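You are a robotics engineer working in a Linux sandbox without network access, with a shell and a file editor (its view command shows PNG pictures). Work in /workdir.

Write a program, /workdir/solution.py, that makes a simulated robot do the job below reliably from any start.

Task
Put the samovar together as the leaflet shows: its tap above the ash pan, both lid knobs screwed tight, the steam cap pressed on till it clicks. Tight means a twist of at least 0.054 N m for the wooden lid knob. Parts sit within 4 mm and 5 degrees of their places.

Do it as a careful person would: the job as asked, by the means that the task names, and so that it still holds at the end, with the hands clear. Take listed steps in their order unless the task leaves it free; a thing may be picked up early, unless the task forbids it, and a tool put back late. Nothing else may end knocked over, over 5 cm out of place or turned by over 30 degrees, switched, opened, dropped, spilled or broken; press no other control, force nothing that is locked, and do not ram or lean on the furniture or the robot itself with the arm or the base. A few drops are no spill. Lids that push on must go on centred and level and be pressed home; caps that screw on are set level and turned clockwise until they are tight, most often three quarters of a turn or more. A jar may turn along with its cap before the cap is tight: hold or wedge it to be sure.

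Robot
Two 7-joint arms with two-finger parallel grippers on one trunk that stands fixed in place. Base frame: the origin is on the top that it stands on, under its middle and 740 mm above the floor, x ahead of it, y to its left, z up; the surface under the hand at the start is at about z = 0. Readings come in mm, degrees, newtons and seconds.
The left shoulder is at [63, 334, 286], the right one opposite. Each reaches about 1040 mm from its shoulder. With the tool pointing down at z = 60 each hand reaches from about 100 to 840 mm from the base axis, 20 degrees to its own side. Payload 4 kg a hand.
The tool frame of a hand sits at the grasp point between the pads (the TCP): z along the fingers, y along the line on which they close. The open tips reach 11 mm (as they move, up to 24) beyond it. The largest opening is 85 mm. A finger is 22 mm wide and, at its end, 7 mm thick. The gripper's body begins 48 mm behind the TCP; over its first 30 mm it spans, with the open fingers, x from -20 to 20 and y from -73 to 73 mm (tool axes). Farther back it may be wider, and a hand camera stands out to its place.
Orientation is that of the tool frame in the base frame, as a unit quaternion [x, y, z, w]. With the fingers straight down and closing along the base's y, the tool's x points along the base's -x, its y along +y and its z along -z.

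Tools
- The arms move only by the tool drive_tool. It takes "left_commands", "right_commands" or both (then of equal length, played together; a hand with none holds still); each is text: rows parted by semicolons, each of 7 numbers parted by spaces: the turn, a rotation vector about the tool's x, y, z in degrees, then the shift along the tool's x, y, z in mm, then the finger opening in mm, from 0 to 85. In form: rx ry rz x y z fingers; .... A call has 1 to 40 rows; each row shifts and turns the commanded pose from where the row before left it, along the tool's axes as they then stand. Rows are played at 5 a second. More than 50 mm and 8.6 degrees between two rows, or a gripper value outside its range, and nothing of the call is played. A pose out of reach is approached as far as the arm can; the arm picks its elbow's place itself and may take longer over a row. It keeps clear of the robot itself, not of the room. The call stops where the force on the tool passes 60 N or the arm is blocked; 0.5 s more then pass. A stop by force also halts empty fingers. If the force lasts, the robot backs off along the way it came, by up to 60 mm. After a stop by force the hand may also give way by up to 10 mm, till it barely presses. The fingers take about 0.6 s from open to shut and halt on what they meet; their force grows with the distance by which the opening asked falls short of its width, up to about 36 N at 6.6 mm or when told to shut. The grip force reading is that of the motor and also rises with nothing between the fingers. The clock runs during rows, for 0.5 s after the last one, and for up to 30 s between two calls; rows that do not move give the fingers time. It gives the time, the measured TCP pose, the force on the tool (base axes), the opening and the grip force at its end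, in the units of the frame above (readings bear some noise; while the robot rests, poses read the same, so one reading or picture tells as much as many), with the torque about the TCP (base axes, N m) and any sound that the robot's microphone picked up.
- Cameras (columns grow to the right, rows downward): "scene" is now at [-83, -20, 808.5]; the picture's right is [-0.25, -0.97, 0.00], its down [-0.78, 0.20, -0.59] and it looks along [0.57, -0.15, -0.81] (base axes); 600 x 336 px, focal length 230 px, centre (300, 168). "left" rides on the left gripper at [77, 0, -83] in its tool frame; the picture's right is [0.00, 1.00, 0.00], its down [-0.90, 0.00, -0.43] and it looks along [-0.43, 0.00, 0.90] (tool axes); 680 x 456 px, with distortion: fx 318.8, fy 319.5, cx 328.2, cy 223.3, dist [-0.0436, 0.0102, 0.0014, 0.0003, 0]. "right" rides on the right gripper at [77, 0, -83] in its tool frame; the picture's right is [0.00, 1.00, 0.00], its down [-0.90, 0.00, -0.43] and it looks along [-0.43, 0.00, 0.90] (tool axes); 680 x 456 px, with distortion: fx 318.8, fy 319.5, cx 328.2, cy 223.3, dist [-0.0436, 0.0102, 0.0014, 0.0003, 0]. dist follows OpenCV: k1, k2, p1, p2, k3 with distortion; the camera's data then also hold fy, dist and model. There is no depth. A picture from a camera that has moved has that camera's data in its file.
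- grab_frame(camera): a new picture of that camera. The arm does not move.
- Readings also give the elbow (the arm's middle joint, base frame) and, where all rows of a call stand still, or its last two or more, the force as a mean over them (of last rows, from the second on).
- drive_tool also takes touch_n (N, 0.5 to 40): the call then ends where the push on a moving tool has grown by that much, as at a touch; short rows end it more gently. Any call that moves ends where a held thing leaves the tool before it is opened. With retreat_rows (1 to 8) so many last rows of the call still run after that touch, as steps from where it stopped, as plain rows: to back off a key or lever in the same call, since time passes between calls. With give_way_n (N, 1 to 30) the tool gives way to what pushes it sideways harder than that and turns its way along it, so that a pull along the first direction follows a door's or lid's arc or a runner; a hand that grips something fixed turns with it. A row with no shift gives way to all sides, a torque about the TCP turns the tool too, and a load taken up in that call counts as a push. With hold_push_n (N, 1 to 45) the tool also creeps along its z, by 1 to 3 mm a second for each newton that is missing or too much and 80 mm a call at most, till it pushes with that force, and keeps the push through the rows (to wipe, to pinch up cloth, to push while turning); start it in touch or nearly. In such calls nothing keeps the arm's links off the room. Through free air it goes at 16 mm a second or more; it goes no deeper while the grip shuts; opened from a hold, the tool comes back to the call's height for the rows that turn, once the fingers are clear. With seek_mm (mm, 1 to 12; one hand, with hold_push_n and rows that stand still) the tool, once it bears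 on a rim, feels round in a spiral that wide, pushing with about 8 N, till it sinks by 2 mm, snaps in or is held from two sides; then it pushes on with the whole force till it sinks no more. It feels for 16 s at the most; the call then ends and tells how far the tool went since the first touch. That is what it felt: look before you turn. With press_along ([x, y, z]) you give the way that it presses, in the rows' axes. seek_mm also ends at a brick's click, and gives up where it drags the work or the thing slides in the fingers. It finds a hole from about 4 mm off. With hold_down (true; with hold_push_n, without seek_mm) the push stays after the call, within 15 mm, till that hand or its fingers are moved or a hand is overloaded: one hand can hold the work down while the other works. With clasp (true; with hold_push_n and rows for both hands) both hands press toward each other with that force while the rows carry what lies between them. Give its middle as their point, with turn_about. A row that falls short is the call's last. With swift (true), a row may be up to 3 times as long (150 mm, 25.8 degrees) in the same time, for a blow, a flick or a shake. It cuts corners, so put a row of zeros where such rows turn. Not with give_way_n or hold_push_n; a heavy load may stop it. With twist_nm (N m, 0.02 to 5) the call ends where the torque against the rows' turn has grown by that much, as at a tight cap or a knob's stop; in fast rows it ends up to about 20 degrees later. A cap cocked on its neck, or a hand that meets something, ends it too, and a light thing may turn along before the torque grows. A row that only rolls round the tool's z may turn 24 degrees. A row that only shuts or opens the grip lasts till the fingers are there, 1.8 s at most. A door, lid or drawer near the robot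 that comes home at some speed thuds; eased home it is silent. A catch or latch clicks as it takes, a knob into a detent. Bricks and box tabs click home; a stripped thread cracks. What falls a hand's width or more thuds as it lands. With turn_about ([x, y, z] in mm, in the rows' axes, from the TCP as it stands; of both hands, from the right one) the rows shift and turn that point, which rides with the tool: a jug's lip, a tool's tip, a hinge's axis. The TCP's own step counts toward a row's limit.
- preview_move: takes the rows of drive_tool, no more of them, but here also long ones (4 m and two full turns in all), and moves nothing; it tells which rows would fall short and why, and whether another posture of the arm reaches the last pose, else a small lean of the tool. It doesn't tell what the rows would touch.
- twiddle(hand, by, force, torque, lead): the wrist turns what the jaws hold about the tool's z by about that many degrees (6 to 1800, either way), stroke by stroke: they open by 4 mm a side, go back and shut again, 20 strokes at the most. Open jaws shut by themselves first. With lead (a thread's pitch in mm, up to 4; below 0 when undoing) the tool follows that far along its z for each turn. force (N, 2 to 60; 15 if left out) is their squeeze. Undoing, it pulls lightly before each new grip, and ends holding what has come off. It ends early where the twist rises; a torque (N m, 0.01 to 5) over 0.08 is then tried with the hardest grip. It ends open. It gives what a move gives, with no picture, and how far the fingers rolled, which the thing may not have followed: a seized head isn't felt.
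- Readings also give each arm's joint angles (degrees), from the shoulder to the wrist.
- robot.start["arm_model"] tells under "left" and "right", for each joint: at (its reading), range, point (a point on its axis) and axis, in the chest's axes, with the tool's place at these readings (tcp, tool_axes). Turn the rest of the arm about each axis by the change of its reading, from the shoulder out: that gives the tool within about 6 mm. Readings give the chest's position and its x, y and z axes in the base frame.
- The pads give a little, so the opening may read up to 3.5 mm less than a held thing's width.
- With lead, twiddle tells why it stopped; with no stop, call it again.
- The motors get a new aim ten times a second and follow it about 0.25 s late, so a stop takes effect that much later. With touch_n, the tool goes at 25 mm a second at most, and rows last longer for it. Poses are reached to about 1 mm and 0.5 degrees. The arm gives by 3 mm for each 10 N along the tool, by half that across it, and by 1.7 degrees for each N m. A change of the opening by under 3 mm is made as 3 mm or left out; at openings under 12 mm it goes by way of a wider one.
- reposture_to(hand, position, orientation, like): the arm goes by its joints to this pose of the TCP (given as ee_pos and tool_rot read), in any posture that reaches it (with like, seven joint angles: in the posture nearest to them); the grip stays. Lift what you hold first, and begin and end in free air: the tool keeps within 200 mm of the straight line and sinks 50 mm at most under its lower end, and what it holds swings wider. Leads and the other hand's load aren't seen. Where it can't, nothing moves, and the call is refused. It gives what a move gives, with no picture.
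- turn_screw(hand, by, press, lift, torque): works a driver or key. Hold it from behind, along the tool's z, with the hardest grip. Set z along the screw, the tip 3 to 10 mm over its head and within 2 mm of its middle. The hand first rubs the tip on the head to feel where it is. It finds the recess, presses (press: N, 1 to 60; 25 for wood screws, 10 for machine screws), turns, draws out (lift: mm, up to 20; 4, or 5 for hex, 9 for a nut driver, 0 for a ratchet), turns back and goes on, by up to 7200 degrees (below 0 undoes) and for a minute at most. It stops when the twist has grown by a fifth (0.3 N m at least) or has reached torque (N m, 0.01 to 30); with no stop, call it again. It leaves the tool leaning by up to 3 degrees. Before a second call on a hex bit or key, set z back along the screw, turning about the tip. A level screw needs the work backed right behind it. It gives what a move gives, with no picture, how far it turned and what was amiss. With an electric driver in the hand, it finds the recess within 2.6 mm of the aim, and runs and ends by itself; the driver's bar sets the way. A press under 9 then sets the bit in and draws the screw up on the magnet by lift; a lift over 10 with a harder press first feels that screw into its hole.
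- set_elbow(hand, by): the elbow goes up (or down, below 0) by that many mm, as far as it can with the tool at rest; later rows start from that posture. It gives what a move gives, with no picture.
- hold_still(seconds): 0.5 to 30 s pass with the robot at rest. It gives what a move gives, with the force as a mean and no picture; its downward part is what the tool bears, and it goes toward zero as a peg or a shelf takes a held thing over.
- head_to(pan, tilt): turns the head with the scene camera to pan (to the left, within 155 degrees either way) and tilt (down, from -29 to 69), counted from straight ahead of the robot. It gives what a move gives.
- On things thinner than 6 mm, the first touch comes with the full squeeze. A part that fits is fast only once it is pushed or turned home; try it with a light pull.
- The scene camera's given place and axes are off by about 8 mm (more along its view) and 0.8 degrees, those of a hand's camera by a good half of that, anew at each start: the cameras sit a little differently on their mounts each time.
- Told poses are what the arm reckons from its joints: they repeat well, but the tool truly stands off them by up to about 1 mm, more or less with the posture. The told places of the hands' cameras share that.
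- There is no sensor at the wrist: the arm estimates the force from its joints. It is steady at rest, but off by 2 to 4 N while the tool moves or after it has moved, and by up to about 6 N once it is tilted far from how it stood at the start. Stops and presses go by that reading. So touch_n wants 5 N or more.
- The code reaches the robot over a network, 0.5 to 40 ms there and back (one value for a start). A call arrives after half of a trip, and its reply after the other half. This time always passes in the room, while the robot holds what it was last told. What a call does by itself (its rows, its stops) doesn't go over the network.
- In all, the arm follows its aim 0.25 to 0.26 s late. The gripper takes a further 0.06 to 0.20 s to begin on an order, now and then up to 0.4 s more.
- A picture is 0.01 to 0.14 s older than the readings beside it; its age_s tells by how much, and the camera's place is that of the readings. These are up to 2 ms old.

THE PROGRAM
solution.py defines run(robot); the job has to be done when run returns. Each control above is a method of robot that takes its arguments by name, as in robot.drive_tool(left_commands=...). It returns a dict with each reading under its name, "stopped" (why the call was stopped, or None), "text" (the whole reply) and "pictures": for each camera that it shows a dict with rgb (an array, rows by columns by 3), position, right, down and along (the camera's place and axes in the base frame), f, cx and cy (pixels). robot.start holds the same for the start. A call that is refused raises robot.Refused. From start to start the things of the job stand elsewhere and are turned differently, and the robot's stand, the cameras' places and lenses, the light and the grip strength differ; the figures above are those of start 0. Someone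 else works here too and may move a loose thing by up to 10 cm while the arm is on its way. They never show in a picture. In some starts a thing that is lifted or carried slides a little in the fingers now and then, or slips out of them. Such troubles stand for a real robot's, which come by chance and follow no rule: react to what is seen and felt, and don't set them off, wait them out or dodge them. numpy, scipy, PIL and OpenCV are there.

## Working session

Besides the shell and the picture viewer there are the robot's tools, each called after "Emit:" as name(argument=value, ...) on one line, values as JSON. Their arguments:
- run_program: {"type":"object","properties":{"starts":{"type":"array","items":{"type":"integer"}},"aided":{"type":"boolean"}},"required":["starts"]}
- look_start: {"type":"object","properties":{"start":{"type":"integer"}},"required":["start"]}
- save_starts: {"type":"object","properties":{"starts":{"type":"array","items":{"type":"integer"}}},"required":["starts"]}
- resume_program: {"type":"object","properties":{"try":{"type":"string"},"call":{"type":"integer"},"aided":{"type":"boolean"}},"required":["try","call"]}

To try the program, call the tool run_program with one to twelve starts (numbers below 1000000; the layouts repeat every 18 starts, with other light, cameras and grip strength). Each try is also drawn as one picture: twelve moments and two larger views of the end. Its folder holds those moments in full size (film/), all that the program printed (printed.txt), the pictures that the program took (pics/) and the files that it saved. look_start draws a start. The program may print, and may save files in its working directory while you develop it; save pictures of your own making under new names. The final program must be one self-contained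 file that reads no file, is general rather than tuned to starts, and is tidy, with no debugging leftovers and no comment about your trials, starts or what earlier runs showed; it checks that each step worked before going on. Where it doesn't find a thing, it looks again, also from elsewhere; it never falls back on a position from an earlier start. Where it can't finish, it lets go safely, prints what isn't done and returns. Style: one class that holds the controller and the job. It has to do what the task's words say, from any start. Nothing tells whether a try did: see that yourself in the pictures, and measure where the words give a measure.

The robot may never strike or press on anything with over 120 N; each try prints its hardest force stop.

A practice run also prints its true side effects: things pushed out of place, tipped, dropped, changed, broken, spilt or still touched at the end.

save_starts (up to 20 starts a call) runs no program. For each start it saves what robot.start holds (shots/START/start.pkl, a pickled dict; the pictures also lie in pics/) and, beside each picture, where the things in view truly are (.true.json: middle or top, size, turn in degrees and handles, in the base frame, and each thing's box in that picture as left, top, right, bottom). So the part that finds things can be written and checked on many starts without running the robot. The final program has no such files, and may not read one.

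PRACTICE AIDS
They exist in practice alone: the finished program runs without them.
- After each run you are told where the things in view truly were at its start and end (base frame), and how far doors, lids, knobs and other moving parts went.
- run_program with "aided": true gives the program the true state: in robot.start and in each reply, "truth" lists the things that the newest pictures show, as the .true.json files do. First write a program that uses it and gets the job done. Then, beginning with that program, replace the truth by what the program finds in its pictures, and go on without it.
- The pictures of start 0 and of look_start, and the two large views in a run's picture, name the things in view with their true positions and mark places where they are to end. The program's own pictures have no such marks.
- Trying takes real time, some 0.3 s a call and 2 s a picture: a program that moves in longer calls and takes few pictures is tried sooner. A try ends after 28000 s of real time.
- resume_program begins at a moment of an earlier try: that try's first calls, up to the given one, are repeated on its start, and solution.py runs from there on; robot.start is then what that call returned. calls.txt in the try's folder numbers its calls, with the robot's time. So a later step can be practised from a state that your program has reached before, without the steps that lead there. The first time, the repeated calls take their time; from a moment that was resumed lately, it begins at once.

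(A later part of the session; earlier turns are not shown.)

Emit:
run_program(starts=[230,231,232,233,234,235,236,237,238,239,240,241], aided=true)

```text
start 230: the program ran to its end; ended at 915 s after 574 calls; force stops 0; side effects: none; picture: runs/030_start230/film.png
truly, at the start (base frame, mm): samovar foot middle [496.0, -201.0, 42.0], turned 83.0 degrees; fire grate middle [619.0, -459.0, 22.0], turned 89.0 degrees; samovar boiler middle [459.0, -430.0, 71.0], turned 89.0 degrees; flue pipe middle [397.0, -566.0, 83.0], turned 89.0 degrees; boiler lid middle [435.0, 15.0, 19.0], turned 90.0 degrees; teapot crown middle [565.0, -10.0, 29.0], turned 90.0 degrees; porcelain teapot middle [510.0, 170.0, 41.0], turned 180.0 degrees; tea strainer middle [635.0, 150.0, 29.0], turned 90.0 degrees; teapot lid middle [389.0, 170.0, 23.0], turned 90.0 degrees; ash pan middle [621.0, -354.0, 21.0], turned 89.0 degrees; tap plug middle [494.0, -571.0, 35.0], turned 89.0 degrees; wooden lid knob middle [640.0, -35.0, 21.0], turned 90.0 degrees; wooden lid knob middle [640.0, 20.0, 21.0], turned 90.0 degrees; steam cap middle [640.0, 75.0, 17.0], turned 90.0 degrees; boiler board middle [511.0, -457.0, 11.0], turned 89.0 degrees; samovar leaflet middle [219.0, 62.0, 133.0], turned 94.0 degrees
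truly, at the end (base frame, mm): samovar foot middle [495.0, -201.0, 42.0], turned 83.0 degrees; samovar boiler middle [521.0, -206.0, 135.0], turned 82.0 degrees; flue pipe middle [495.0, -202.0, 167.0], turned 150.0 degrees; boiler lid middle [496.0, -201.0, 201.0], turned 82.0 degrees; teapot crown middle [495.0, -202.0, 249.0], turned 82.0 degrees; porcelain teapot middle [497.0, -203.0, 295.0], turned 82.0 degrees; tea strainer middle [496.0, -203.0, 317.0], turned 81.0 degrees; teapot lid middle [496.0, -202.0, 346.0], turned 42.0 degrees; wooden lid knob middle [640.0, -35.0, 21.0], turned 90.0 degrees; wooden lid knob middle [640.0, 20.0, 21.0], turned 90.0 degrees; steam cap middle [452.0, -195.0, 212.0], turned -135.0 degrees; teal t-shirt middle [184.0, -661.0, 31.0], its own corners (two of the hem, then the upper outer ends) [[150.0, -633.0, 2.0], [208.0, -644.0, 1.0], [270.0, -629.0, 1.0], [136.0, -698.0, 1.0]], the middle of its top edge [241.0, -676.0, 22.0], 20% lying open; boiler board middle [511.0, -457.0, 11.0], turned 89.0 degrees
role True ['grate', 'flue pipe', 'steam cap', 'teapot', 'teapot lid']
Setback with the grate: it slipped out of the fingers (forced).
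Setback with the flue pipe: it slipped out of the fingers (forced).
Setback with the steam cap: it slipped out of the fingers (forced).
Setback with the teapot: it slipped out of the fingers (forced).
Setback with the teapot lid: it slipped out of the fingers (forced).
undone ['left knob', 'right knob']

start 231: the program ran to its end; ended at 939 s after 508 calls; force stops 0; side effects: none; picture: runs/030_start231/film.png
truly, at the start (base frame, mm): samovar foot middle [505.0, -216.0, 42.0], turned 91.0 degrees; fire grate middle [610.0, -456.0, 22.0], turned 91.0 degrees; samovar boiler middle [449.0, -434.0, 71.0], turned 91.0 degrees; flue pipe middle [392.0, -572.0, 83.0], turned 91.0 degrees; boiler lid middle [448.0, 12.0, 19.0], turned 90.0 degrees; teapot crown middle [578.0, -13.0, 29.0], turned 90.0 degrees; porcelain teapot middle [523.0, 167.0, 41.0], turned -180.0 degrees; tea strainer middle [648.0, 147.0, 29.0], turned 90.0 degrees; teapot lid middle [402.0, 167.0, 23.0], turned 90.0 degrees; ash pan middle [608.0, -351.0, 21.0], turned 91.0 degrees; tap plug middle [489.0, -573.0, 35.0], turned 91.0 degrees; wooden lid knob middle [653.0, -38.0, 21.0], turned 90.0 degrees; wooden lid knob middle [653.0, 17.0, 21.0], turned 90.0 degrees; steam cap middle [653.0, 72.0, 17.0], turned 90.0 degrees; boiler board middle [502.0, -458.0, 11.0], turned 91.0 degrees; samovar leaflet middle [233.0, 144.0, 133.0], turned 87.0 degrees
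truly, at the end (base frame, mm): samovar foot middle [505.0, -216.0, 42.0], turned 91.0 degrees; samovar boiler middle [531.0, -214.0, 135.0], turned 93.0 degrees; flue pipe middle [504.0, -216.0, 167.0], turned -174.0 degrees; boiler lid middle [537.0, -46.0, 44.0], turned 98.0 degrees; teapot crown middle [577.0, -13.0, 29.0], turned 91.0 degrees; porcelain teapot middle [523.0, 167.0, 41.0], turned -180.0 degrees; tea strainer middle [648.0, 147.0, 29.0], turned 90.0 degrees; teapot lid middle [402.0, 167.0, 23.0], turned 90.0 degrees; ash pan middle [524.0, -216.0, 33.0], turned 91.0 degrees; wooden lid knob middle [653.0, -38.0, 21.0], turned 90.0 degrees; wooden lid knob middle [653.0, 17.0, 21.0], turned 90.0 degrees; steam cap middle [653.0, 72.0, 17.0], turned 90.0 degrees; teal t-shirt middle [184.0, -661.0, 31.0], its own corners (two of the hem, then the upper outer ends) [[150.0, -633.0, 2.0], [208.0, -644.0, 1.0], [270.0, -629.0, 1.0], [136.0, -698.0, 1.0]], the middle of its top edge [241.0, -676.0, 22.0], 20% lying open; boiler board middle [502.0, -458.0, 11.0], turned 91.0 degrees
role True ['grate', 'flue pipe', 'lid', 'crown', 'strainer']
Setback with the grate: it slipped out of the fingers (forced).
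Setback with the flue pipe: it slipped out of the fingers (forced).
Setback with the lid: it slipped out of the fingers (forced).
DEADEND the lid cannot be found
Setback with the crown: it is not where it was.
DEADEND the crown cannot be found
undone ['lid', 'steam cap', 'left knob', 'right knob', 'crown', 'teapot', 'strainer', 'teapot lid']

start 232: the program ran to its end; ended at 1325 s after 673 calls; force stops 0; side effects: none; picture: runs/030_start232/film.png
truly, at the start (base frame, mm): samovar foot middle [514.0, -176.0, 42.0], turned 109.0 degrees; fire grate middle [618.0, -460.0, 22.0], turned 92.0 degrees; samovar boiler middle [457.0, -439.0, 71.0], turned 92.0 degrees; flue pipe middle [402.0, -578.0, 83.0], turned 92.0 degrees; boiler lid middle [433.0, 20.0, 19.0], turned 89.0 degrees; teapot crown middle [563.0, -8.0, 29.0], turned 89.0 degrees; porcelain teapot middle [512.0, 173.0, 41.0], turned 179.0 degrees; tea strainer middle [636.0, 150.0, 29.0], turned 89.0 degrees; teapot lid middle [391.0, 176.0, 23.0], turned 89.0 degrees; ash pan middle [614.0, -355.0, 21.0], turned 92.0 degrees; tap plug middle [499.0, -578.0, 35.0], turned 92.0 degrees; wooden lid knob middle [637.0, -35.0, 21.0], turned 89.0 degrees; wooden lid knob middle [638.0, 20.0, 21.0], turned 89.0 degrees; steam cap middle [640.0, 75.0, 17.0], turned 89.0 degrees; boiler board middle [511.0, -463.0, 11.0], turned 92.0 degrees; samovar leaflet middle [238.0, 151.0, 133.0], turned 90.0 degrees
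truly, at the end (base frame, mm): samovar foot middle [514.0, -174.0, 42.0], turned 110.0 degrees; samovar boiler middle [538.0, -165.0, 135.0], turned 111.0 degrees; flue pipe middle [512.0, -175.0, 167.0], turned 142.0 degrees; boiler lid middle [512.0, -175.0, 201.0], turned 110.0 degrees; teapot crown middle [513.0, -175.0, 249.0], turned 93.0 degrees; porcelain teapot middle [513.0, -175.0, 295.0], turned 110.0 degrees; tea strainer middle [513.0, -174.0, 317.0], turned 105.0 degrees; teapot lid middle [391.0, 176.0, 23.0], turned 89.0 degrees; ash pan middle [532.0, -169.0, 33.0], turned 110.0 degrees; tap plug middle [602.0, -142.0, 128.0], turned 109.0 degrees; wooden lid knob middle [528.0, -219.0, 216.0], turned 41.0 degrees; wooden lid knob middle [496.0, -131.0, 216.0], turned 147.0 degrees; steam cap middle [471.0, -190.0, 212.0], turned 42.0 degrees; teal t-shirt middle [184.0, -661.0, 31.0], its own corners (two of the hem, then the upper outer ends) [[150.0, -633.0, 2.0], [208.0, -644.0, 1.0], [270.0, -629.0, 1.0], [136.0, -698.0, 1.0]], the middle of its top edge [241.0, -676.0, 22.0], 20% lying open; boiler board middle [511.0, -463.0, 11.0], turned 92.0 degrees
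role False ['right knob', 'strainer']
foot returned True
Setback with the right knob: it slipped out of the fingers (forced).
Setback with the crown: it is not where it was.
Setback with the strainer: it slipped out of the fingers (forced).
Setback with the strainer: it is not where it was.
time up
undone ['teapot lid']

start 233: the program ran to its end; ended at 1344 s after 709 calls; force stops 0; side effects: none; picture: runs/030_start233/film.png
truly, at the start (base frame, mm): samovar foot middle [499.0, -180.0, 42.0], turned 57.0 degrees; fire grate middle [623.0, -450.0, 22.0], turned 90.0 degrees; samovar boiler middle [462.0, -425.0, 71.0], turned 90.0 degrees; flue pipe middle [403.0, -562.0, 83.0], turned 90.0 degrees; boiler lid middle [427.0, 24.0, 19.0], turned 88.0 degrees; teapot crown middle [556.0, -6.0, 29.0], turned 88.0 degrees; porcelain teapot middle [508.0, 176.0, 41.0], turned 178.0 degrees; tea strainer middle [632.0, 152.0, 29.0], turned 88.0 degrees; teapot lid middle [387.0, 181.0, 23.0], turned 88.0 degrees; ash pan middle [622.0, -345.0, 21.0], turned 90.0 degrees; tap plug middle [500.0, -565.0, 35.0], turned 90.0 degrees; wooden lid knob middle [630.0, -33.0, 21.0], turned 88.0 degrees; wooden lid knob middle [632.0, 22.0, 21.0], turned 88.0 degrees; steam cap middle [635.0, 76.0, 17.0], turned 88.0 degrees; teapot board middle [510.0, 96.0, 4.0], turned 88.0 degrees; boiler board middle [515.0, -450.0, 11.0], turned 90.0 degrees
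truly, at the end (base frame, mm): samovar foot middle [500.0, -178.0, 42.0], turned 57.0 degrees; samovar boiler middle [524.0, -192.0, 135.0], turned 58.0 degrees; flue pipe middle [500.0, -178.0, 167.0], turned 147.0 degrees; boiler lid middle [501.0, -178.0, 201.0], turned 57.0 degrees; teapot crown middle [500.0, -177.0, 249.0], turned 84.0 degrees; porcelain teapot middle [499.0, -178.0, 295.0], turned 56.0 degrees; tea strainer middle [499.0, -177.0, 317.0], turned 54.0 degrees; teapot lid middle [500.0, -176.0, 346.0], turned 25.0 degrees; wooden lid knob middle [476.0, -218.0, 216.0], turned -4.0 degrees; wooden lid knob middle [526.0, -139.0, 216.0], turned 79.0 degrees; teal t-shirt middle [184.0, -661.0, 31.0], its own corners (two of the hem, then the upper outer ends) [[150.0, -633.0, 2.0], [208.0, -644.0, 1.0], [270.0, -629.0, 1.0], [136.0, -698.0, 1.0]], the middle of its top edge [241.0, -676.0, 22.0], 20% lying open; boiler board middle [515.0, -450.0, 11.0], turned 90.0 degrees
role False ['left knob', 'teapot lid']
foot returned True
Setback with the left knob: it slipped out of the fingers (forced).
Setback with the teapot lid: it slipped out of the fingers (forced).
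undone []

start 234: the program ran to its end; ended at 1330 s after 678 calls; force stops 0; side effects: none; picture: runs/030_start234/film.png
truly, at the start (base frame, mm): samovar foot middle [506.0, -165.0, 42.0], turned 58.0 degrees; fire grate middle [609.0, -456.0, 22.0], turned 89.0 degrees; samovar boiler middle [449.0, -428.0, 71.0], turned 89.0 degrees; flue pipe middle [388.0, -564.0, 83.0], turned 89.0 degrees; boiler lid middle [445.0, 39.0, 19.0], turned 90.0 degrees; teapot crown middle [575.0, 13.0, 29.0], turned 90.0 degrees; porcelain teapot middle [521.0, 193.0, 41.0], turned 180.0 degrees; tea strainer middle [646.0, 172.0, 29.0], turned 90.0 degrees; teapot lid middle [400.0, 194.0, 23.0], turned 90.0 degrees; ash pan middle [610.0, -351.0, 21.0], turned 89.0 degrees; tap plug middle [485.0, -569.0, 35.0], turned 89.0 degrees; wooden lid knob middle [650.0, -13.0, 21.0], turned 90.0 degrees; wooden lid knob middle [650.0, 42.0, 21.0], turned 90.0 degrees; steam cap middle [651.0, 97.0, 17.0], turned 90.0 degrees; boiler board middle [501.0, -454.0, 11.0], turned 89.0 degrees; samovar leaflet middle [206.0, 71.0, 133.0], turned 93.0 degrees
truly, at the end (base frame, mm): samovar foot middle [505.0, -163.0, 42.0], turned 58.0 degrees; samovar boiler middle [528.0, -177.0, 135.0], turned 57.0 degrees; flue pipe middle [505.0, -162.0, 167.0], turned 145.0 degrees; boiler lid middle [504.0, -162.0, 201.0], turned 59.0 degrees; teapot crown middle [505.0, -163.0, 249.0], turned 88.0 degrees; porcelain teapot middle [505.0, -163.0, 295.0], turned 58.0 degrees; tea strainer middle [506.0, -163.0, 317.0], turned 117.0 degrees; teapot lid middle [395.0, -76.0, 14.0], turned -127.0 degrees; wooden lid knob middle [480.0, -203.0, 216.0], turned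 38.0 degrees; wooden lid knob middle [528.0, -122.0, 216.0], turned 159.0 degrees; steam cap middle [466.0, -140.0, 212.0], turned 128.0 degrees; teal t-shirt middle [184.0, -661.0, 31.0], its own corners (two of the hem, then the upper outer ends) [[150.0, -633.0, 2.0], [208.0, -644.0, 1.0], [270.0, -629.0, 1.0], [136.0, -698.0, 1.0]], the middle of its top edge [241.0, -676.0, 22.0], 20% lying open; boiler board middle [501.0, -454.0, 11.0], turned 89.0 degrees
role False ['right knob', 'teapot lid']
foot returned True
Setback with the ash pan: it is not where it was.
Setback with the right knob: it slipped out of the fingers (forced).
Setback with the teapot lid: it slipped out of the fingers (forced).
Setback with the teapot lid: the fingers met something.
time up
undone ['teapot lid']

start 235: the program ran to its end; ended at 1418 s after 671 calls; force stops 0; side effects: none; picture: runs/030_start235/film.png
truly, at the start (base frame, mm): samovar foot middle [503.0, -195.0, 42.0], turned 73.0 degrees; fire grate middle [608.0, -451.0, 22.0], turned 91.0 degrees; samovar boiler middle [447.0, -428.0, 71.0], turned 91.0 degrees; flue pipe middle [389.0, -566.0, 83.0], turned 91.0 degrees; boiler lid middle [439.0, 22.0, 19.0], turned 89.0 degrees; teapot crown middle [568.0, -4.0, 29.0], turned 89.0 degrees; porcelain teapot middle [515.0, 176.0, 41.0], turned 179.0 degrees; tea strainer middle [640.0, 155.0, 29.0], turned 89.0 degrees; teapot lid middle [394.0, 177.0, 23.0], turned 89.0 degrees; ash pan middle [605.0, -346.0, 21.0], turned 91.0 degrees; tap plug middle [486.0, -568.0, 35.0], turned 91.0 degrees; wooden lid knob middle [643.0, -30.0, 21.0], turned 89.0 degrees; wooden lid knob middle [644.0, 25.0, 21.0], turned 89.0 degrees;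 steam cap middle [644.0, 80.0, 17.0], turned 89.0 degrees; boiler board middle [500.0, -453.0, 11.0], turned 91.0 degrees; samovar leaflet middle [228.0, 56.0, 133.0], turned 89.0 degrees
truly, at the end (base frame, mm): samovar foot middle [502.0, -199.0, 42.0], turned 73.0 degrees; samovar boiler middle [527.0, -207.0, 135.0], turned 73.0 degrees; flue pipe middle [501.0, -198.0, 167.0], turned 136.0 degrees; boiler lid middle [501.0, -198.0, 201.0], turned 72.0 degrees; teapot crown middle [568.0, -4.0, 29.0], turned 89.0 degrees; porcelain teapot middle [515.0, 176.0, 41.0], turned 179.0 degrees; tea strainer middle [640.0, 155.0, 29.0], turned 89.0 degrees; teapot lid middle [394.0, 177.0, 23.0], turned 89.0 degrees; ash pan middle [520.0, -205.0, 33.0], turned 73.0 degrees; wooden lid knob middle [487.0, -243.0, 216.0], turned 51.0 degrees; wooden lid knob middle [516.0, -154.0, 216.0], turned 56.0 degrees; steam cap middle [459.0, -185.0, 212.0], turned 4.0 degrees; teal t-shirt middle [184.0, -661.0, 31.0], its own corners (two of the hem, then the upper outer ends) [[150.0, -633.0, 2.0], [208.0, -644.0, 1.0], [270.0, -629.0, 1.0], [136.0, -698.0, 1.0]], the middle of its top edge [241.0, -676.0, 22.0], 20% lying open; boiler board middle [500.0, -453.0, 11.0], turned 91.0 degrees
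role False ['right knob', 'strainer']
foot test it slipped out of the fingers
Setback with the grate: it slipped out of the fingers.
Setback with the left knob: the grip is not as it should be.
Setback with the right knob: it slipped out of the fingers (forced).
time up
undone ['crown', 'teapot', 'strainer', 'teapot lid']

start 236: the program ran to its end; ended at 918 s after 581 calls; force stops 0; side effects: none; picture: runs/030_start236/film.png
truly, at the start (base frame, mm): samovar foot middle [474.0, -212.0, 42.0], turned 100.0 degrees; fire grate middle [614.0, -462.0, 22.0], turned 90.0 degrees; samovar boiler middle [453.0, -437.0, 71.0], turned 90.0 degrees; flue pipe middle [394.0, -575.0, 83.0], turned 90.0 degrees; boiler lid middle [443.0, 16.0, 19.0], turned 90.0 degrees; teapot crown middle [573.0, -9.0, 29.0], turned 90.0 degrees; porcelain teapot middle [519.0, 171.0, 41.0], turned 180.0 degrees; tea strainer middle [643.0, 151.0, 29.0], turned 90.0 degrees; teapot lid middle [397.0, 171.0, 23.0], turned 90.0 degrees; ash pan middle [613.0, -357.0, 21.0], turned 90.0 degrees; tap plug middle [491.0, -577.0, 35.0], turned 90.0 degrees; wooden lid knob middle [648.0, -34.0, 21.0], turned 90.0 degrees; wooden lid knob middle [648.0, 21.0, 21.0], turned 90.0 degrees; steam cap middle [648.0, 76.0, 17.0], turned 90.0 degrees; boiler board middle [506.0, -462.0, 11.0], turned 90.0 degrees; teapot board middle [523.0, 91.0, 4.0], turned 90.0 degrees
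truly, at the end (base frame, mm): samovar foot middle [474.0, -212.0, 42.0], turned 100.0 degrees; samovar boiler middle [500.0, -206.0, 135.0], turned 103.0 degrees; flue pipe middle [473.0, -212.0, 167.0], turned 159.0 degrees; boiler lid middle [473.0, -212.0, 201.0], turned 101.0 degrees; teapot crown middle [426.0, -435.0, 29.0], turned 105.0 degrees; porcelain teapot middle [519.0, 171.0, 41.0], turned 180.0 degrees; tea strainer middle [643.0, 151.0, 29.0], turned 90.0 degrees; teapot lid middle [397.0, 171.0, 23.0], turned 90.0 degrees; wooden lid knob middle [648.0, -34.0, 21.0], turned 90.0 degrees; wooden lid knob middle [648.0, 21.0, 21.0], turned 90.0 degrees; steam cap middle [430.0, -220.0, 212.0], turned 9.0 degrees; teal t-shirt middle [184.0, -661.0, 31.0], its own corners (two of the hem, then the upper outer ends) [[150.0, -633.0, 2.0], [208.0, -644.0, 1.0], [270.0, -629.0, 1.0], [136.0, -698.0, 1.0]], the middle of its top edge [241.0, -676.0, 22.0], 20% lying open; boiler board middle [506.0, -462.0, 11.0], turned 90.0 degrees
role True ['tap plug', 'flue pipe', 'steam cap', 'teapot', 'crown']
Setback with the tap plug: it slipped out of the fingers (forced).
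Setback with the flue pipe: it slipped out of the fingers (forced).
Setback with the steam cap: it slipped out of the fingers (forced).
Setback with the steam cap: it is not where it was.
Setback with the crown: it slipped out of the fingers (forced).
Setback with the crown: the grip is not as it should be.
Setback with the crown: the grip is not as it should be.
Setback with the crown: the grip is not as it should be.
Setback with the crown: the grip is not as it should be.
Setback with the crown: the grip is not as it should be.
Setback with the crown: the grip is not as it should be.
Setback with the crown: the grip is not as it should be.
Setback with the crown: the grip is not as it should be.
Setback with the crown: the grip is not as it should be.
Setback with the crown: the grip is not as it should be.
Setback with the crown: the grip is not as it should be.
DEADEND too many setbacks with the crown
undone ['left knob', 'right knob', 'crown', 'teapot', 'strainer', 'teapot lid']

start 237: the program ran to its end; ended at 1316 s after 667 calls; force stops 0; side effects: none; picture: runs/030_start237/film.png
truly, at the start (base frame, mm): samovar foot middle [511.0, -157.0, 42.0], turned 94.0 degrees; fire grate middle [616.0, -458.0, 22.0], turned 88.0 degrees; samovar boiler middle [456.0, -427.0, 71.0], turned 88.0 degrees; flue pipe middle [392.0, -562.0, 83.0], turned 88.0 degrees; boiler lid middle [435.0, 15.0, 19.0], turned 90.0 degrees; teapot crown middle [565.0, -10.0, 29.0], turned 90.0 degrees; porcelain teapot middle [510.0, 170.0, 41.0], turned 180.0 degrees; tea strainer middle [635.0, 150.0, 29.0], turned 90.0 degrees; teapot lid middle [389.0, 170.0, 23.0], turned 90.0 degrees; ash pan middle [619.0, -353.0, 21.0], turned 88.0 degrees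; tap plug middle [489.0, -568.0, 35.0], turned 88.0 degrees; wooden lid knob middle [640.0, -35.0, 21.0], turned 90.0 degrees; wooden lid knob middle [640.0, 20.0, 21.0], turned 90.0 degrees; steam cap middle [640.0, 75.0, 17.0], turned 90.0 degrees; boiler board middle [508.0, -454.0, 11.0], turned 88.0 degrees; samovar leaflet middle [235.0, 95.0, 133.0], turned 88.0 degrees
truly, at the end (base frame, mm): samovar foot middle [513.0, -156.0, 42.0], turned 94.0 degrees; fire grate middle [513.0, -156.0, 76.0], turned 129.0 degrees; samovar boiler middle [538.0, -155.0, 135.0], turned 94.0 degrees; flue pipe middle [511.0, -157.0, 167.0], turned 118.0 degrees; boiler lid middle [510.0, -156.0, 201.0], turned 94.0 degrees; teapot crown middle [511.0, -156.0, 249.0], turned 63.0 degrees; porcelain teapot middle [512.0, -156.0, 295.0], turned 93.0 degrees; tea strainer middle [635.0, 150.0, 29.0], turned 90.0 degrees; teapot lid middle [389.0, 170.0, 23.0], turned 90.0 degrees; ash pan middle [532.0, -155.0, 33.0], turned 94.0 degrees; tap plug middle [606.0, -150.0, 128.0], turned -88.0 degrees; wooden lid knob middle [513.0, -203.0, 216.0], turned 21.0 degrees; wooden lid knob middle [507.0, -109.0, 216.0], turned 140.0 degrees; steam cap middle [466.0, -159.0, 212.0], turned 18.0 degrees; teal t-shirt middle [184.0, -661.0, 31.0], its own corners (two of the hem, then the upper outer ends) [[150.0, -633.0, 2.0], [208.0, -644.0, 1.0], [270.0, -629.0, 1.0], [136.0, -698.0, 1.0]], the middle of its top edge [241.0, -676.0, 22.0], 20% lying open; boiler board middle [508.0, -454.0, 11.0], turned 88.0 degrees
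role False ['right knob', 'strainer']
foot returned True
Setback with the grate: it slipped out of the fingers.
Setback with the tap plug: it slipped out of the fingers.
Setback with the right knob: it slipped out of the fingers (forced).
time up
undone ['strainer', 'teapot lid']

start 238: the program ran to its end; ended at 365 s after 213 calls; force stops 0; side effects: none; picture: runs/030_start238/film.png
truly, at the start (base frame, mm): samovar foot middle [502.0, -197.0, 42.0], turned 104.0 degrees; fire grate middle [615.0, -466.0, 22.0], turned 87.0 degrees; samovar boiler middle [456.0, -433.0, 71.0], turned 87.0 degrees; flue pipe middle [390.0, -567.0, 83.0], turned 87.0 degrees; boiler lid middle [449.0, 22.0, 19.0], turned 91.0 degrees; teapot crown middle [580.0, -1.0, 29.0], turned 91.0 degrees; porcelain teapot middle [522.0, 178.0, 41.0], turned -179.0 degrees; tea strainer middle [648.0, 160.0, 29.0], turned 91.0 degrees; teapot lid middle [401.0, 176.0, 23.0], turned 91.0 degrees; ash pan middle [620.0, -361.0, 21.0], turned 87.0 degrees; tap plug middle [487.0, -575.0, 35.0], turned 87.0 degrees; wooden lid knob middle [655.0, -25.0, 21.0], turned 91.0 degrees; wooden lid knob middle [654.0, 30.0, 21.0], turned 91.0 degrees; steam cap middle [654.0, 85.0, 17.0], turned 91.0 degrees; teapot board middle [528.0, 98.0, 4.0], turned 91.0 degrees; boiler board middle [508.0, -460.0, 11.0], turned 87.0 degrees
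truly, at the end (base frame, mm): samovar foot middle [502.0, -196.0, 42.0], turned 104.0 degrees; fire grate middle [502.0, -197.0, 76.0], turned 104.0 degrees; samovar boiler middle [521.0, -395.0, 66.0], turned 55.0 degrees; flue pipe middle [390.0, -567.0, 83.0], turned 87.0 degrees; boiler lid middle [449.0, 22.0, 19.0], turned 91.0 degrees; teapot crown middle [580.0, -1.0, 29.0], turned 91.0 degrees; porcelain teapot middle [522.0, 178.0, 41.0], turned -179.0 degrees; tea strainer middle [648.0, 160.0, 29.0], turned 91.0 degrees; teapot lid middle [401.0, 176.0, 23.0], turned 91.0 degrees; ash pan middle [521.0, -191.0, 33.0], turned 104.0 degrees; tap plug middle [487.0, -574.0, 35.0], turned 87.0 degrees; wooden lid knob middle [655.0, -25.0, 21.0], turned 91.0 degrees; wooden lid knob middle [654.0, 30.0, 21.0], turned 91.0 degrees; steam cap middle [654.0, 85.0, 17.0], turned 91.0 degrees; teal t-shirt middle [184.0, -661.0, 31.0], its own corners (two of the hem, then the upper outer ends) [[150.0, -633.0, 2.0], [208.0, -644.0, 1.0], [270.0, -629.0, 1.0], [136.0, -698.0, 1.0]], the middle of its top edge [241.0, -676.0, 22.0], 20% lying open; boiler board middle [508.0, -460.0, 11.0], turned 87.0 degrees
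role True ['boiler', 'lid', 'flue pipe', 'strainer', 'teapot']
Setback with the boiler: it slipped out of the fingers (forced).
Setback with the boiler: the fingers met something.
Setback with the boiler: the fingers met something.
Setback with the boiler: the fingers met something.
Setback with the boiler: the fingers met something.
Setback with the boiler: the fingers met something.
Setback with the boiler: the fingers met something.
Setback with the boiler: the fingers met something.
Setback with the boiler: the fingers met something.
Setback with the boiler: the fingers met something.
Setback with the boiler: the fingers met something.
Setback with the boiler: the fingers met something.
DEADEND too many setbacks with the boiler
undone ['boiler', 'tap plug', 'flue pipe', 'lid', 'steam cap', 'left knob', 'right knob', 'crown', 'teapot', 'strainer', 'teapot lid']

start 239: the program ran to its end; ended at 1107 s after 658 calls; force stops 0; side effects: hw sam strainer on the floor; picture: runs/030_start239/film.png
truly, at the start (base frame, mm): samovar foot middle [378.0, 84.0, 42.0], turned 56.0 degrees; fire grate middle [268.0, -197.0, 22.0], turned 46.0 degrees; samovar boiler middle [171.0, -66.0, 71.0], turned 46.0 degrees; flue pipe middle [33.0, -122.0, 83.0], turned 46.0 degrees; boiler lid middle [469.0, 257.0, 19.0], turned 52.0 degrees; teapot crown middle [556.0, 157.0, 29.0], turned 52.0 degrees; porcelain teapot middle [624.0, 332.0, 41.0], turned 142.0 degrees; tea strainer middle [710.0, 239.0, 29.0], turned 52.0 degrees; teapot lid middle [529.0, 407.0, 23.0], turned 52.0 degrees; ash pan middle [341.0, -121.0, 21.0], turned 46.0 degrees; tap plug middle [100.0, -192.0, 35.0], turned 46.0 degrees; wooden lid knob middle [599.0, 91.0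, 21.0], turned 52.0 degrees; wooden lid knob middle [634.0, 134.0, 21.0], turned 52.0 degrees; steam cap middle [668.0, 177.0, 17.0], turned 52.0 degrees; teapot board middle [579.0, 267.0, 4.0], turned 52.0 degrees; samovar leaflet middle [374.0, 519.0, 133.0], turned 43.0 degrees
truly, at the end (base frame, mm): samovar foot middle [378.0, 84.0, 42.0], turned 56.0 degrees; samovar boiler middle [400.0, 70.0, 135.0], turned 57.0 degrees; flue pipe middle [377.0, 84.0, 167.0], turned 57.0 degrees; boiler lid middle [377.0, 85.0, 201.0], turned 57.0 degrees; teapot crown middle [377.0, 84.0, 249.0], turned 47.0 degrees; porcelain teapot middle [377.0, 84.0, 295.0], turned 55.0 degrees; tea strainer middle [1149.0, -1698.0, -716.0], turned 67.0 degrees; teapot lid middle [529.0, 407.0, 23.0], turned 52.0 degrees; tap plug middle [457.0, 33.0, 128.0], turned 56.0 degrees; wooden lid knob middle [617.0, 79.0, 18.0], turned 19.0 degrees; wooden lid knob middle [634.0, 134.0, 21.0], turned 52.0 degrees; steam cap middle [634.0, 197.0, 15.0], turned 113.0 degrees; samovar leaflet middle [374.0, 519.0, 133.0], turned 43.0 degrees
role True ['ash pan', 'steam cap', 'flue pipe', 'teapot', 'strainer']
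Setback with the ash pan: it slipped out of the fingers (forced).
Setback with the flue pipe: it slipped out of the fingers (forced).
Setback with the steam cap: it slipped out of the fingers (forced).
Setback with the steam cap: the grip is not as it should be.
Setback with the steam cap: the grip is not as it should be.
Setback with the steam cap: the grip is not as it should be.
Setback with the steam cap: the grip is not as it should be.
Setback with the steam cap: the grip is not as it should be.
Setback with the steam cap: the grip is not as it should be.
Setback with the steam cap: the grip is not as it should be.
Setback with the steam cap: the grip is not as it should be.
Setback with the steam cap: the grip is not as it should be.
Setback with the steam cap: the grip is not as it should be.
Setback with the steam cap: the grip is not as it should be.
DEADEND too many setbacks with the steam cap
Setback with the teapot: it slipped out of the fingers (forced).
Setback with the strainer: it slipped out of the fingers (forced).
DEADEND the strainer cannot be found
undone ['steam cap', 'left knob', 'right knob', 'strainer', 'teapot lid']

start 240: the program ran to its end; ended at 1325 s after 693 calls; force stops 0; side effects: hw sam knob1 on the floor; picture: runs/030_start240/film.png
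truly, at the start (base frame, mm): samovar foot middle [474.0, -153.0, 42.0], turned 97.0 degrees; fire grate middle [610.0, -449.0, 22.0], turned 91.0 degrees; samovar boiler middle [449.0, -426.0, 71.0], turned 91.0 degrees; flue pipe middle [392.0, -564.0, 83.0], turned 91.0 degrees; boiler lid middle [443.0, 36.0, 19.0], turned 88.0 degrees; teapot crown middle [572.0, 6.0, 29.0], turned 88.0 degrees; porcelain teapot middle [524.0, 188.0, 41.0], turned 178.0 degrees; tea strainer middle [648.0, 163.0, 29.0], turned 88.0 degrees; teapot lid middle [403.0, 193.0, 23.0], turned 88.0 degrees; ash pan middle [608.0, -344.0, 21.0], turned 91.0 degrees; tap plug middle [489.0, -566.0, 35.0], turned 91.0 degrees; wooden lid knob middle [646.0, -22.0, 21.0], turned 88.0 degrees; wooden lid knob middle [648.0, 33.0, 21.0], turned 88.0 degrees; steam cap middle [650.0, 88.0, 17.0], turned 88.0 degrees; samovar leaflet middle [237.0, 56.0, 133.0], turned 87.0 degrees; teapot board middle [526.0, 108.0, 4.0], turned 88.0 degrees
truly, at the end (base frame, mm): samovar foot middle [474.0, -154.0, 42.0], turned 97.0 degrees; samovar boiler middle [502.0, -149.0, 135.0], turned 98.0 degrees; flue pipe middle [475.0, -153.0, 167.0], turned -56.0 degrees; boiler lid middle [475.0, -153.0, 201.0], turned 95.0 degrees; teapot crown middle [475.0, -153.0, 249.0], turned 61.0 degrees; porcelain teapot middle [524.0, 188.0, 41.0], turned 178.0 degrees; tea strainer middle [648.0, 163.0, 29.0], turned 88.0 degrees; teapot lid middle [403.0, 193.0, 23.0], turned 88.0 degrees; tap plug middle [569.0, -140.0, 128.0], turned 98.0 degrees; wooden lid knob middle [479.0, -200.0, 216.0], turned 75.0 degrees; steam cap middle [431.0, -156.0, 212.0], turned 28.0 degrees; teal t-shirt middle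 [184.0, -661.0, 31.0], its own corners (two of the hem, then the upper outer ends) [[150.0, -633.0, 2.0], [208.0, -644.0, 1.0], [270.0, -629.0, 1.0], [136.0, -698.0, 1.0]], the middle of its top edge [241.0, -676.0, 22.0], 20% lying open; boiler board middle [502.0, -451.0, 11.0], turned 91.0 degrees
role False ['left knob', 'teapot']
foot returned True
Setback with the flue pipe: it slipped out of the fingers.
Setback with the flue pipe: it stands a little differently than was thought.
Setback with the flue pipe: it slipped out of the fingers.
Setback with the left knob: it slipped out of the fingers (forced).
Setback with the right knob: it is not where it was.
DEADEND the right knob cannot be found
time up
undone ['right knob', 'teapot', 'strainer', 'teapot lid']

start 241: the program ran to its end; ended at 1316 s after 753 calls; force stops 0; side effects: hw sam knob0 on the floor; picture: runs/030_start241/film.png
truly, at the start (base frame, mm): samovar foot middle [472.0, -209.0, 42.0], turned 88.0 degrees; fire grate middle [626.0, -457.0, 22.0], turned 88.0 degrees; samovar boiler middle [466.0, -427.0, 71.0], turned 88.0 degrees; flue pipe middle [402.0, -562.0, 83.0], turned 88.0 degrees; boiler lid middle [435.0, 15.0, 19.0], turned 90.0 degrees; teapot crown middle [565.0, -10.0, 29.0], turned 90.0 degrees; porcelain teapot middle [510.0, 170.0, 41.0], turned 180.0 degrees; tea strainer middle [635.0, 150.0, 29.0], turned 90.0 degrees; teapot lid middle [389.0, 170.0, 23.0], turned 90.0 degrees; ash pan middle [628.0, -352.0, 21.0], turned 88.0 degrees; tap plug middle [499.0, -568.0, 35.0], turned 88.0 degrees; wooden lid knob middle [640.0, -35.0, 21.0], turned 90.0 degrees; wooden lid knob middle [640.0, 20.0, 21.0], turned 90.0 degrees; steam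 cap middle [640.0, 75.0, 17.0], turned 90.0 degrees; boiler board middle [518.0, -453.0, 11.0], turned 88.0 degrees; samovar leaflet middle [232.0, 59.0, 133.0], turned 91.0 degrees
truly, at the end (base frame, mm): samovar foot middle [472.0, -210.0, 42.0], turned 88.0 degrees; samovar boiler middle [500.0, -210.0, 135.0], turned 89.0 degrees; flue pipe middle [473.0, -209.0, 167.0], turned 148.0 degrees; boiler lid middle [472.0, -209.0, 201.0], turned 87.0 degrees; teapot crown middle [472.0, -209.0, 249.0], turned 147.0 degrees; porcelain teapot middle [473.0, -209.0, 295.0], turned 88.0 degrees; tea strainer middle [472.0, -210.0, 317.0], turned 57.0 degrees; teapot lid middle [471.0, -210.0, 346.0], turned 58.0 degrees; wooden lid knob middle [470.0, -256.0, 216.0], turned 82.0 degrees; steam cap middle [428.0, -207.0, 212.0], turned 61.0 degrees; teal t-shirt middle [184.0, -661.0, 31.0], its own corners (two of the hem, then the upper outer ends) [[150.0, -633.0, 2.0], [208.0, -644.0, 1.0], [270.0, -629.0, 1.0], [136.0, -698.0, 1.0]], the middle of its top edge [241.0, -676.0, 22.0], 20% lying open; boiler board middle [518.0, -453.0, 11.0], turned 88.0 degrees
role False ['left knob', 'teapot']
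foot returned True
Setback with the left knob: it slipped out of the fingers (forced).
Setback with the left knob: it is not where it was.
Setback with the right knob: it is not where it was.
DEADEND the right knob cannot be found
Setback with the teapot: it slipped out of the fingers (forced).
undone ['right knob']
```

```bash
cd /workdir; ls; wc -l src/*; ls runs | tail -30
```

```text
ad.py
ag.py
ba.py
base_dev.py
build.py
cat.py
dat.py
dev.py
ed.py
el.py
fake.py
ff.sh
fin.py
kin0.py
l2.sh
leaf.py
lg.py
ln.sh
models_dev.py
models_init.py
mont.py
mounts.pkl
mv.py
near.sh
nn.sh
off.py
ov.py
pics
pos.pkl
refine.py
rests.py
runs
sc.py
shots
sl.py
solution.py
src
src_016
src_017
src_018
src_024
src_027
src_028
src_029
src_030
start0
t1.py
t10.py
t11.py
t12.py
t13.py
t14.py
t15.py
t16.py
t17.py
t18.py
t19.py
t2.py
t20.py
t21.py
t22.py
t23.py
t24.py
t25.py
t3.py
t30.py
t31.py
t32.py
t33.py
t34.py
t35.py
t36.py
t37.py
t38.py
t39.py
t4.py
t40.py
t5.py
t6.py
t7.py
t8.py
t9.py
tmp1.py
v1.py
v2.py
v3.py
x1.py
x2.py
x3.py
x4.py
x5.py
x6.py
x7.py
x8.py
x9.py
xa.py
xb.py
yw.py
   227 src/a_geom.py
   176 src/b_models.py
   202 src/c_vision.py
   165 src/c_wsearch.py
    99 src/d_arm.py
   115 src/e_steps.py
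  1088 src/f_job.py
  2072 total
028_start206
028_start207
028_start208
028_start209
028_start210
028_start211
029_start205
029_start209
029_start211
029_start212
029_start213
029_start214
029_start215
029_start216
029_start217
029_start218
029_start219
029_start221
030_start230
030_start231
030_start232
030_start233
030_start234
030_start235
030_start236
030_start237
030_start238
030_start239
030_start240
030_start241
```

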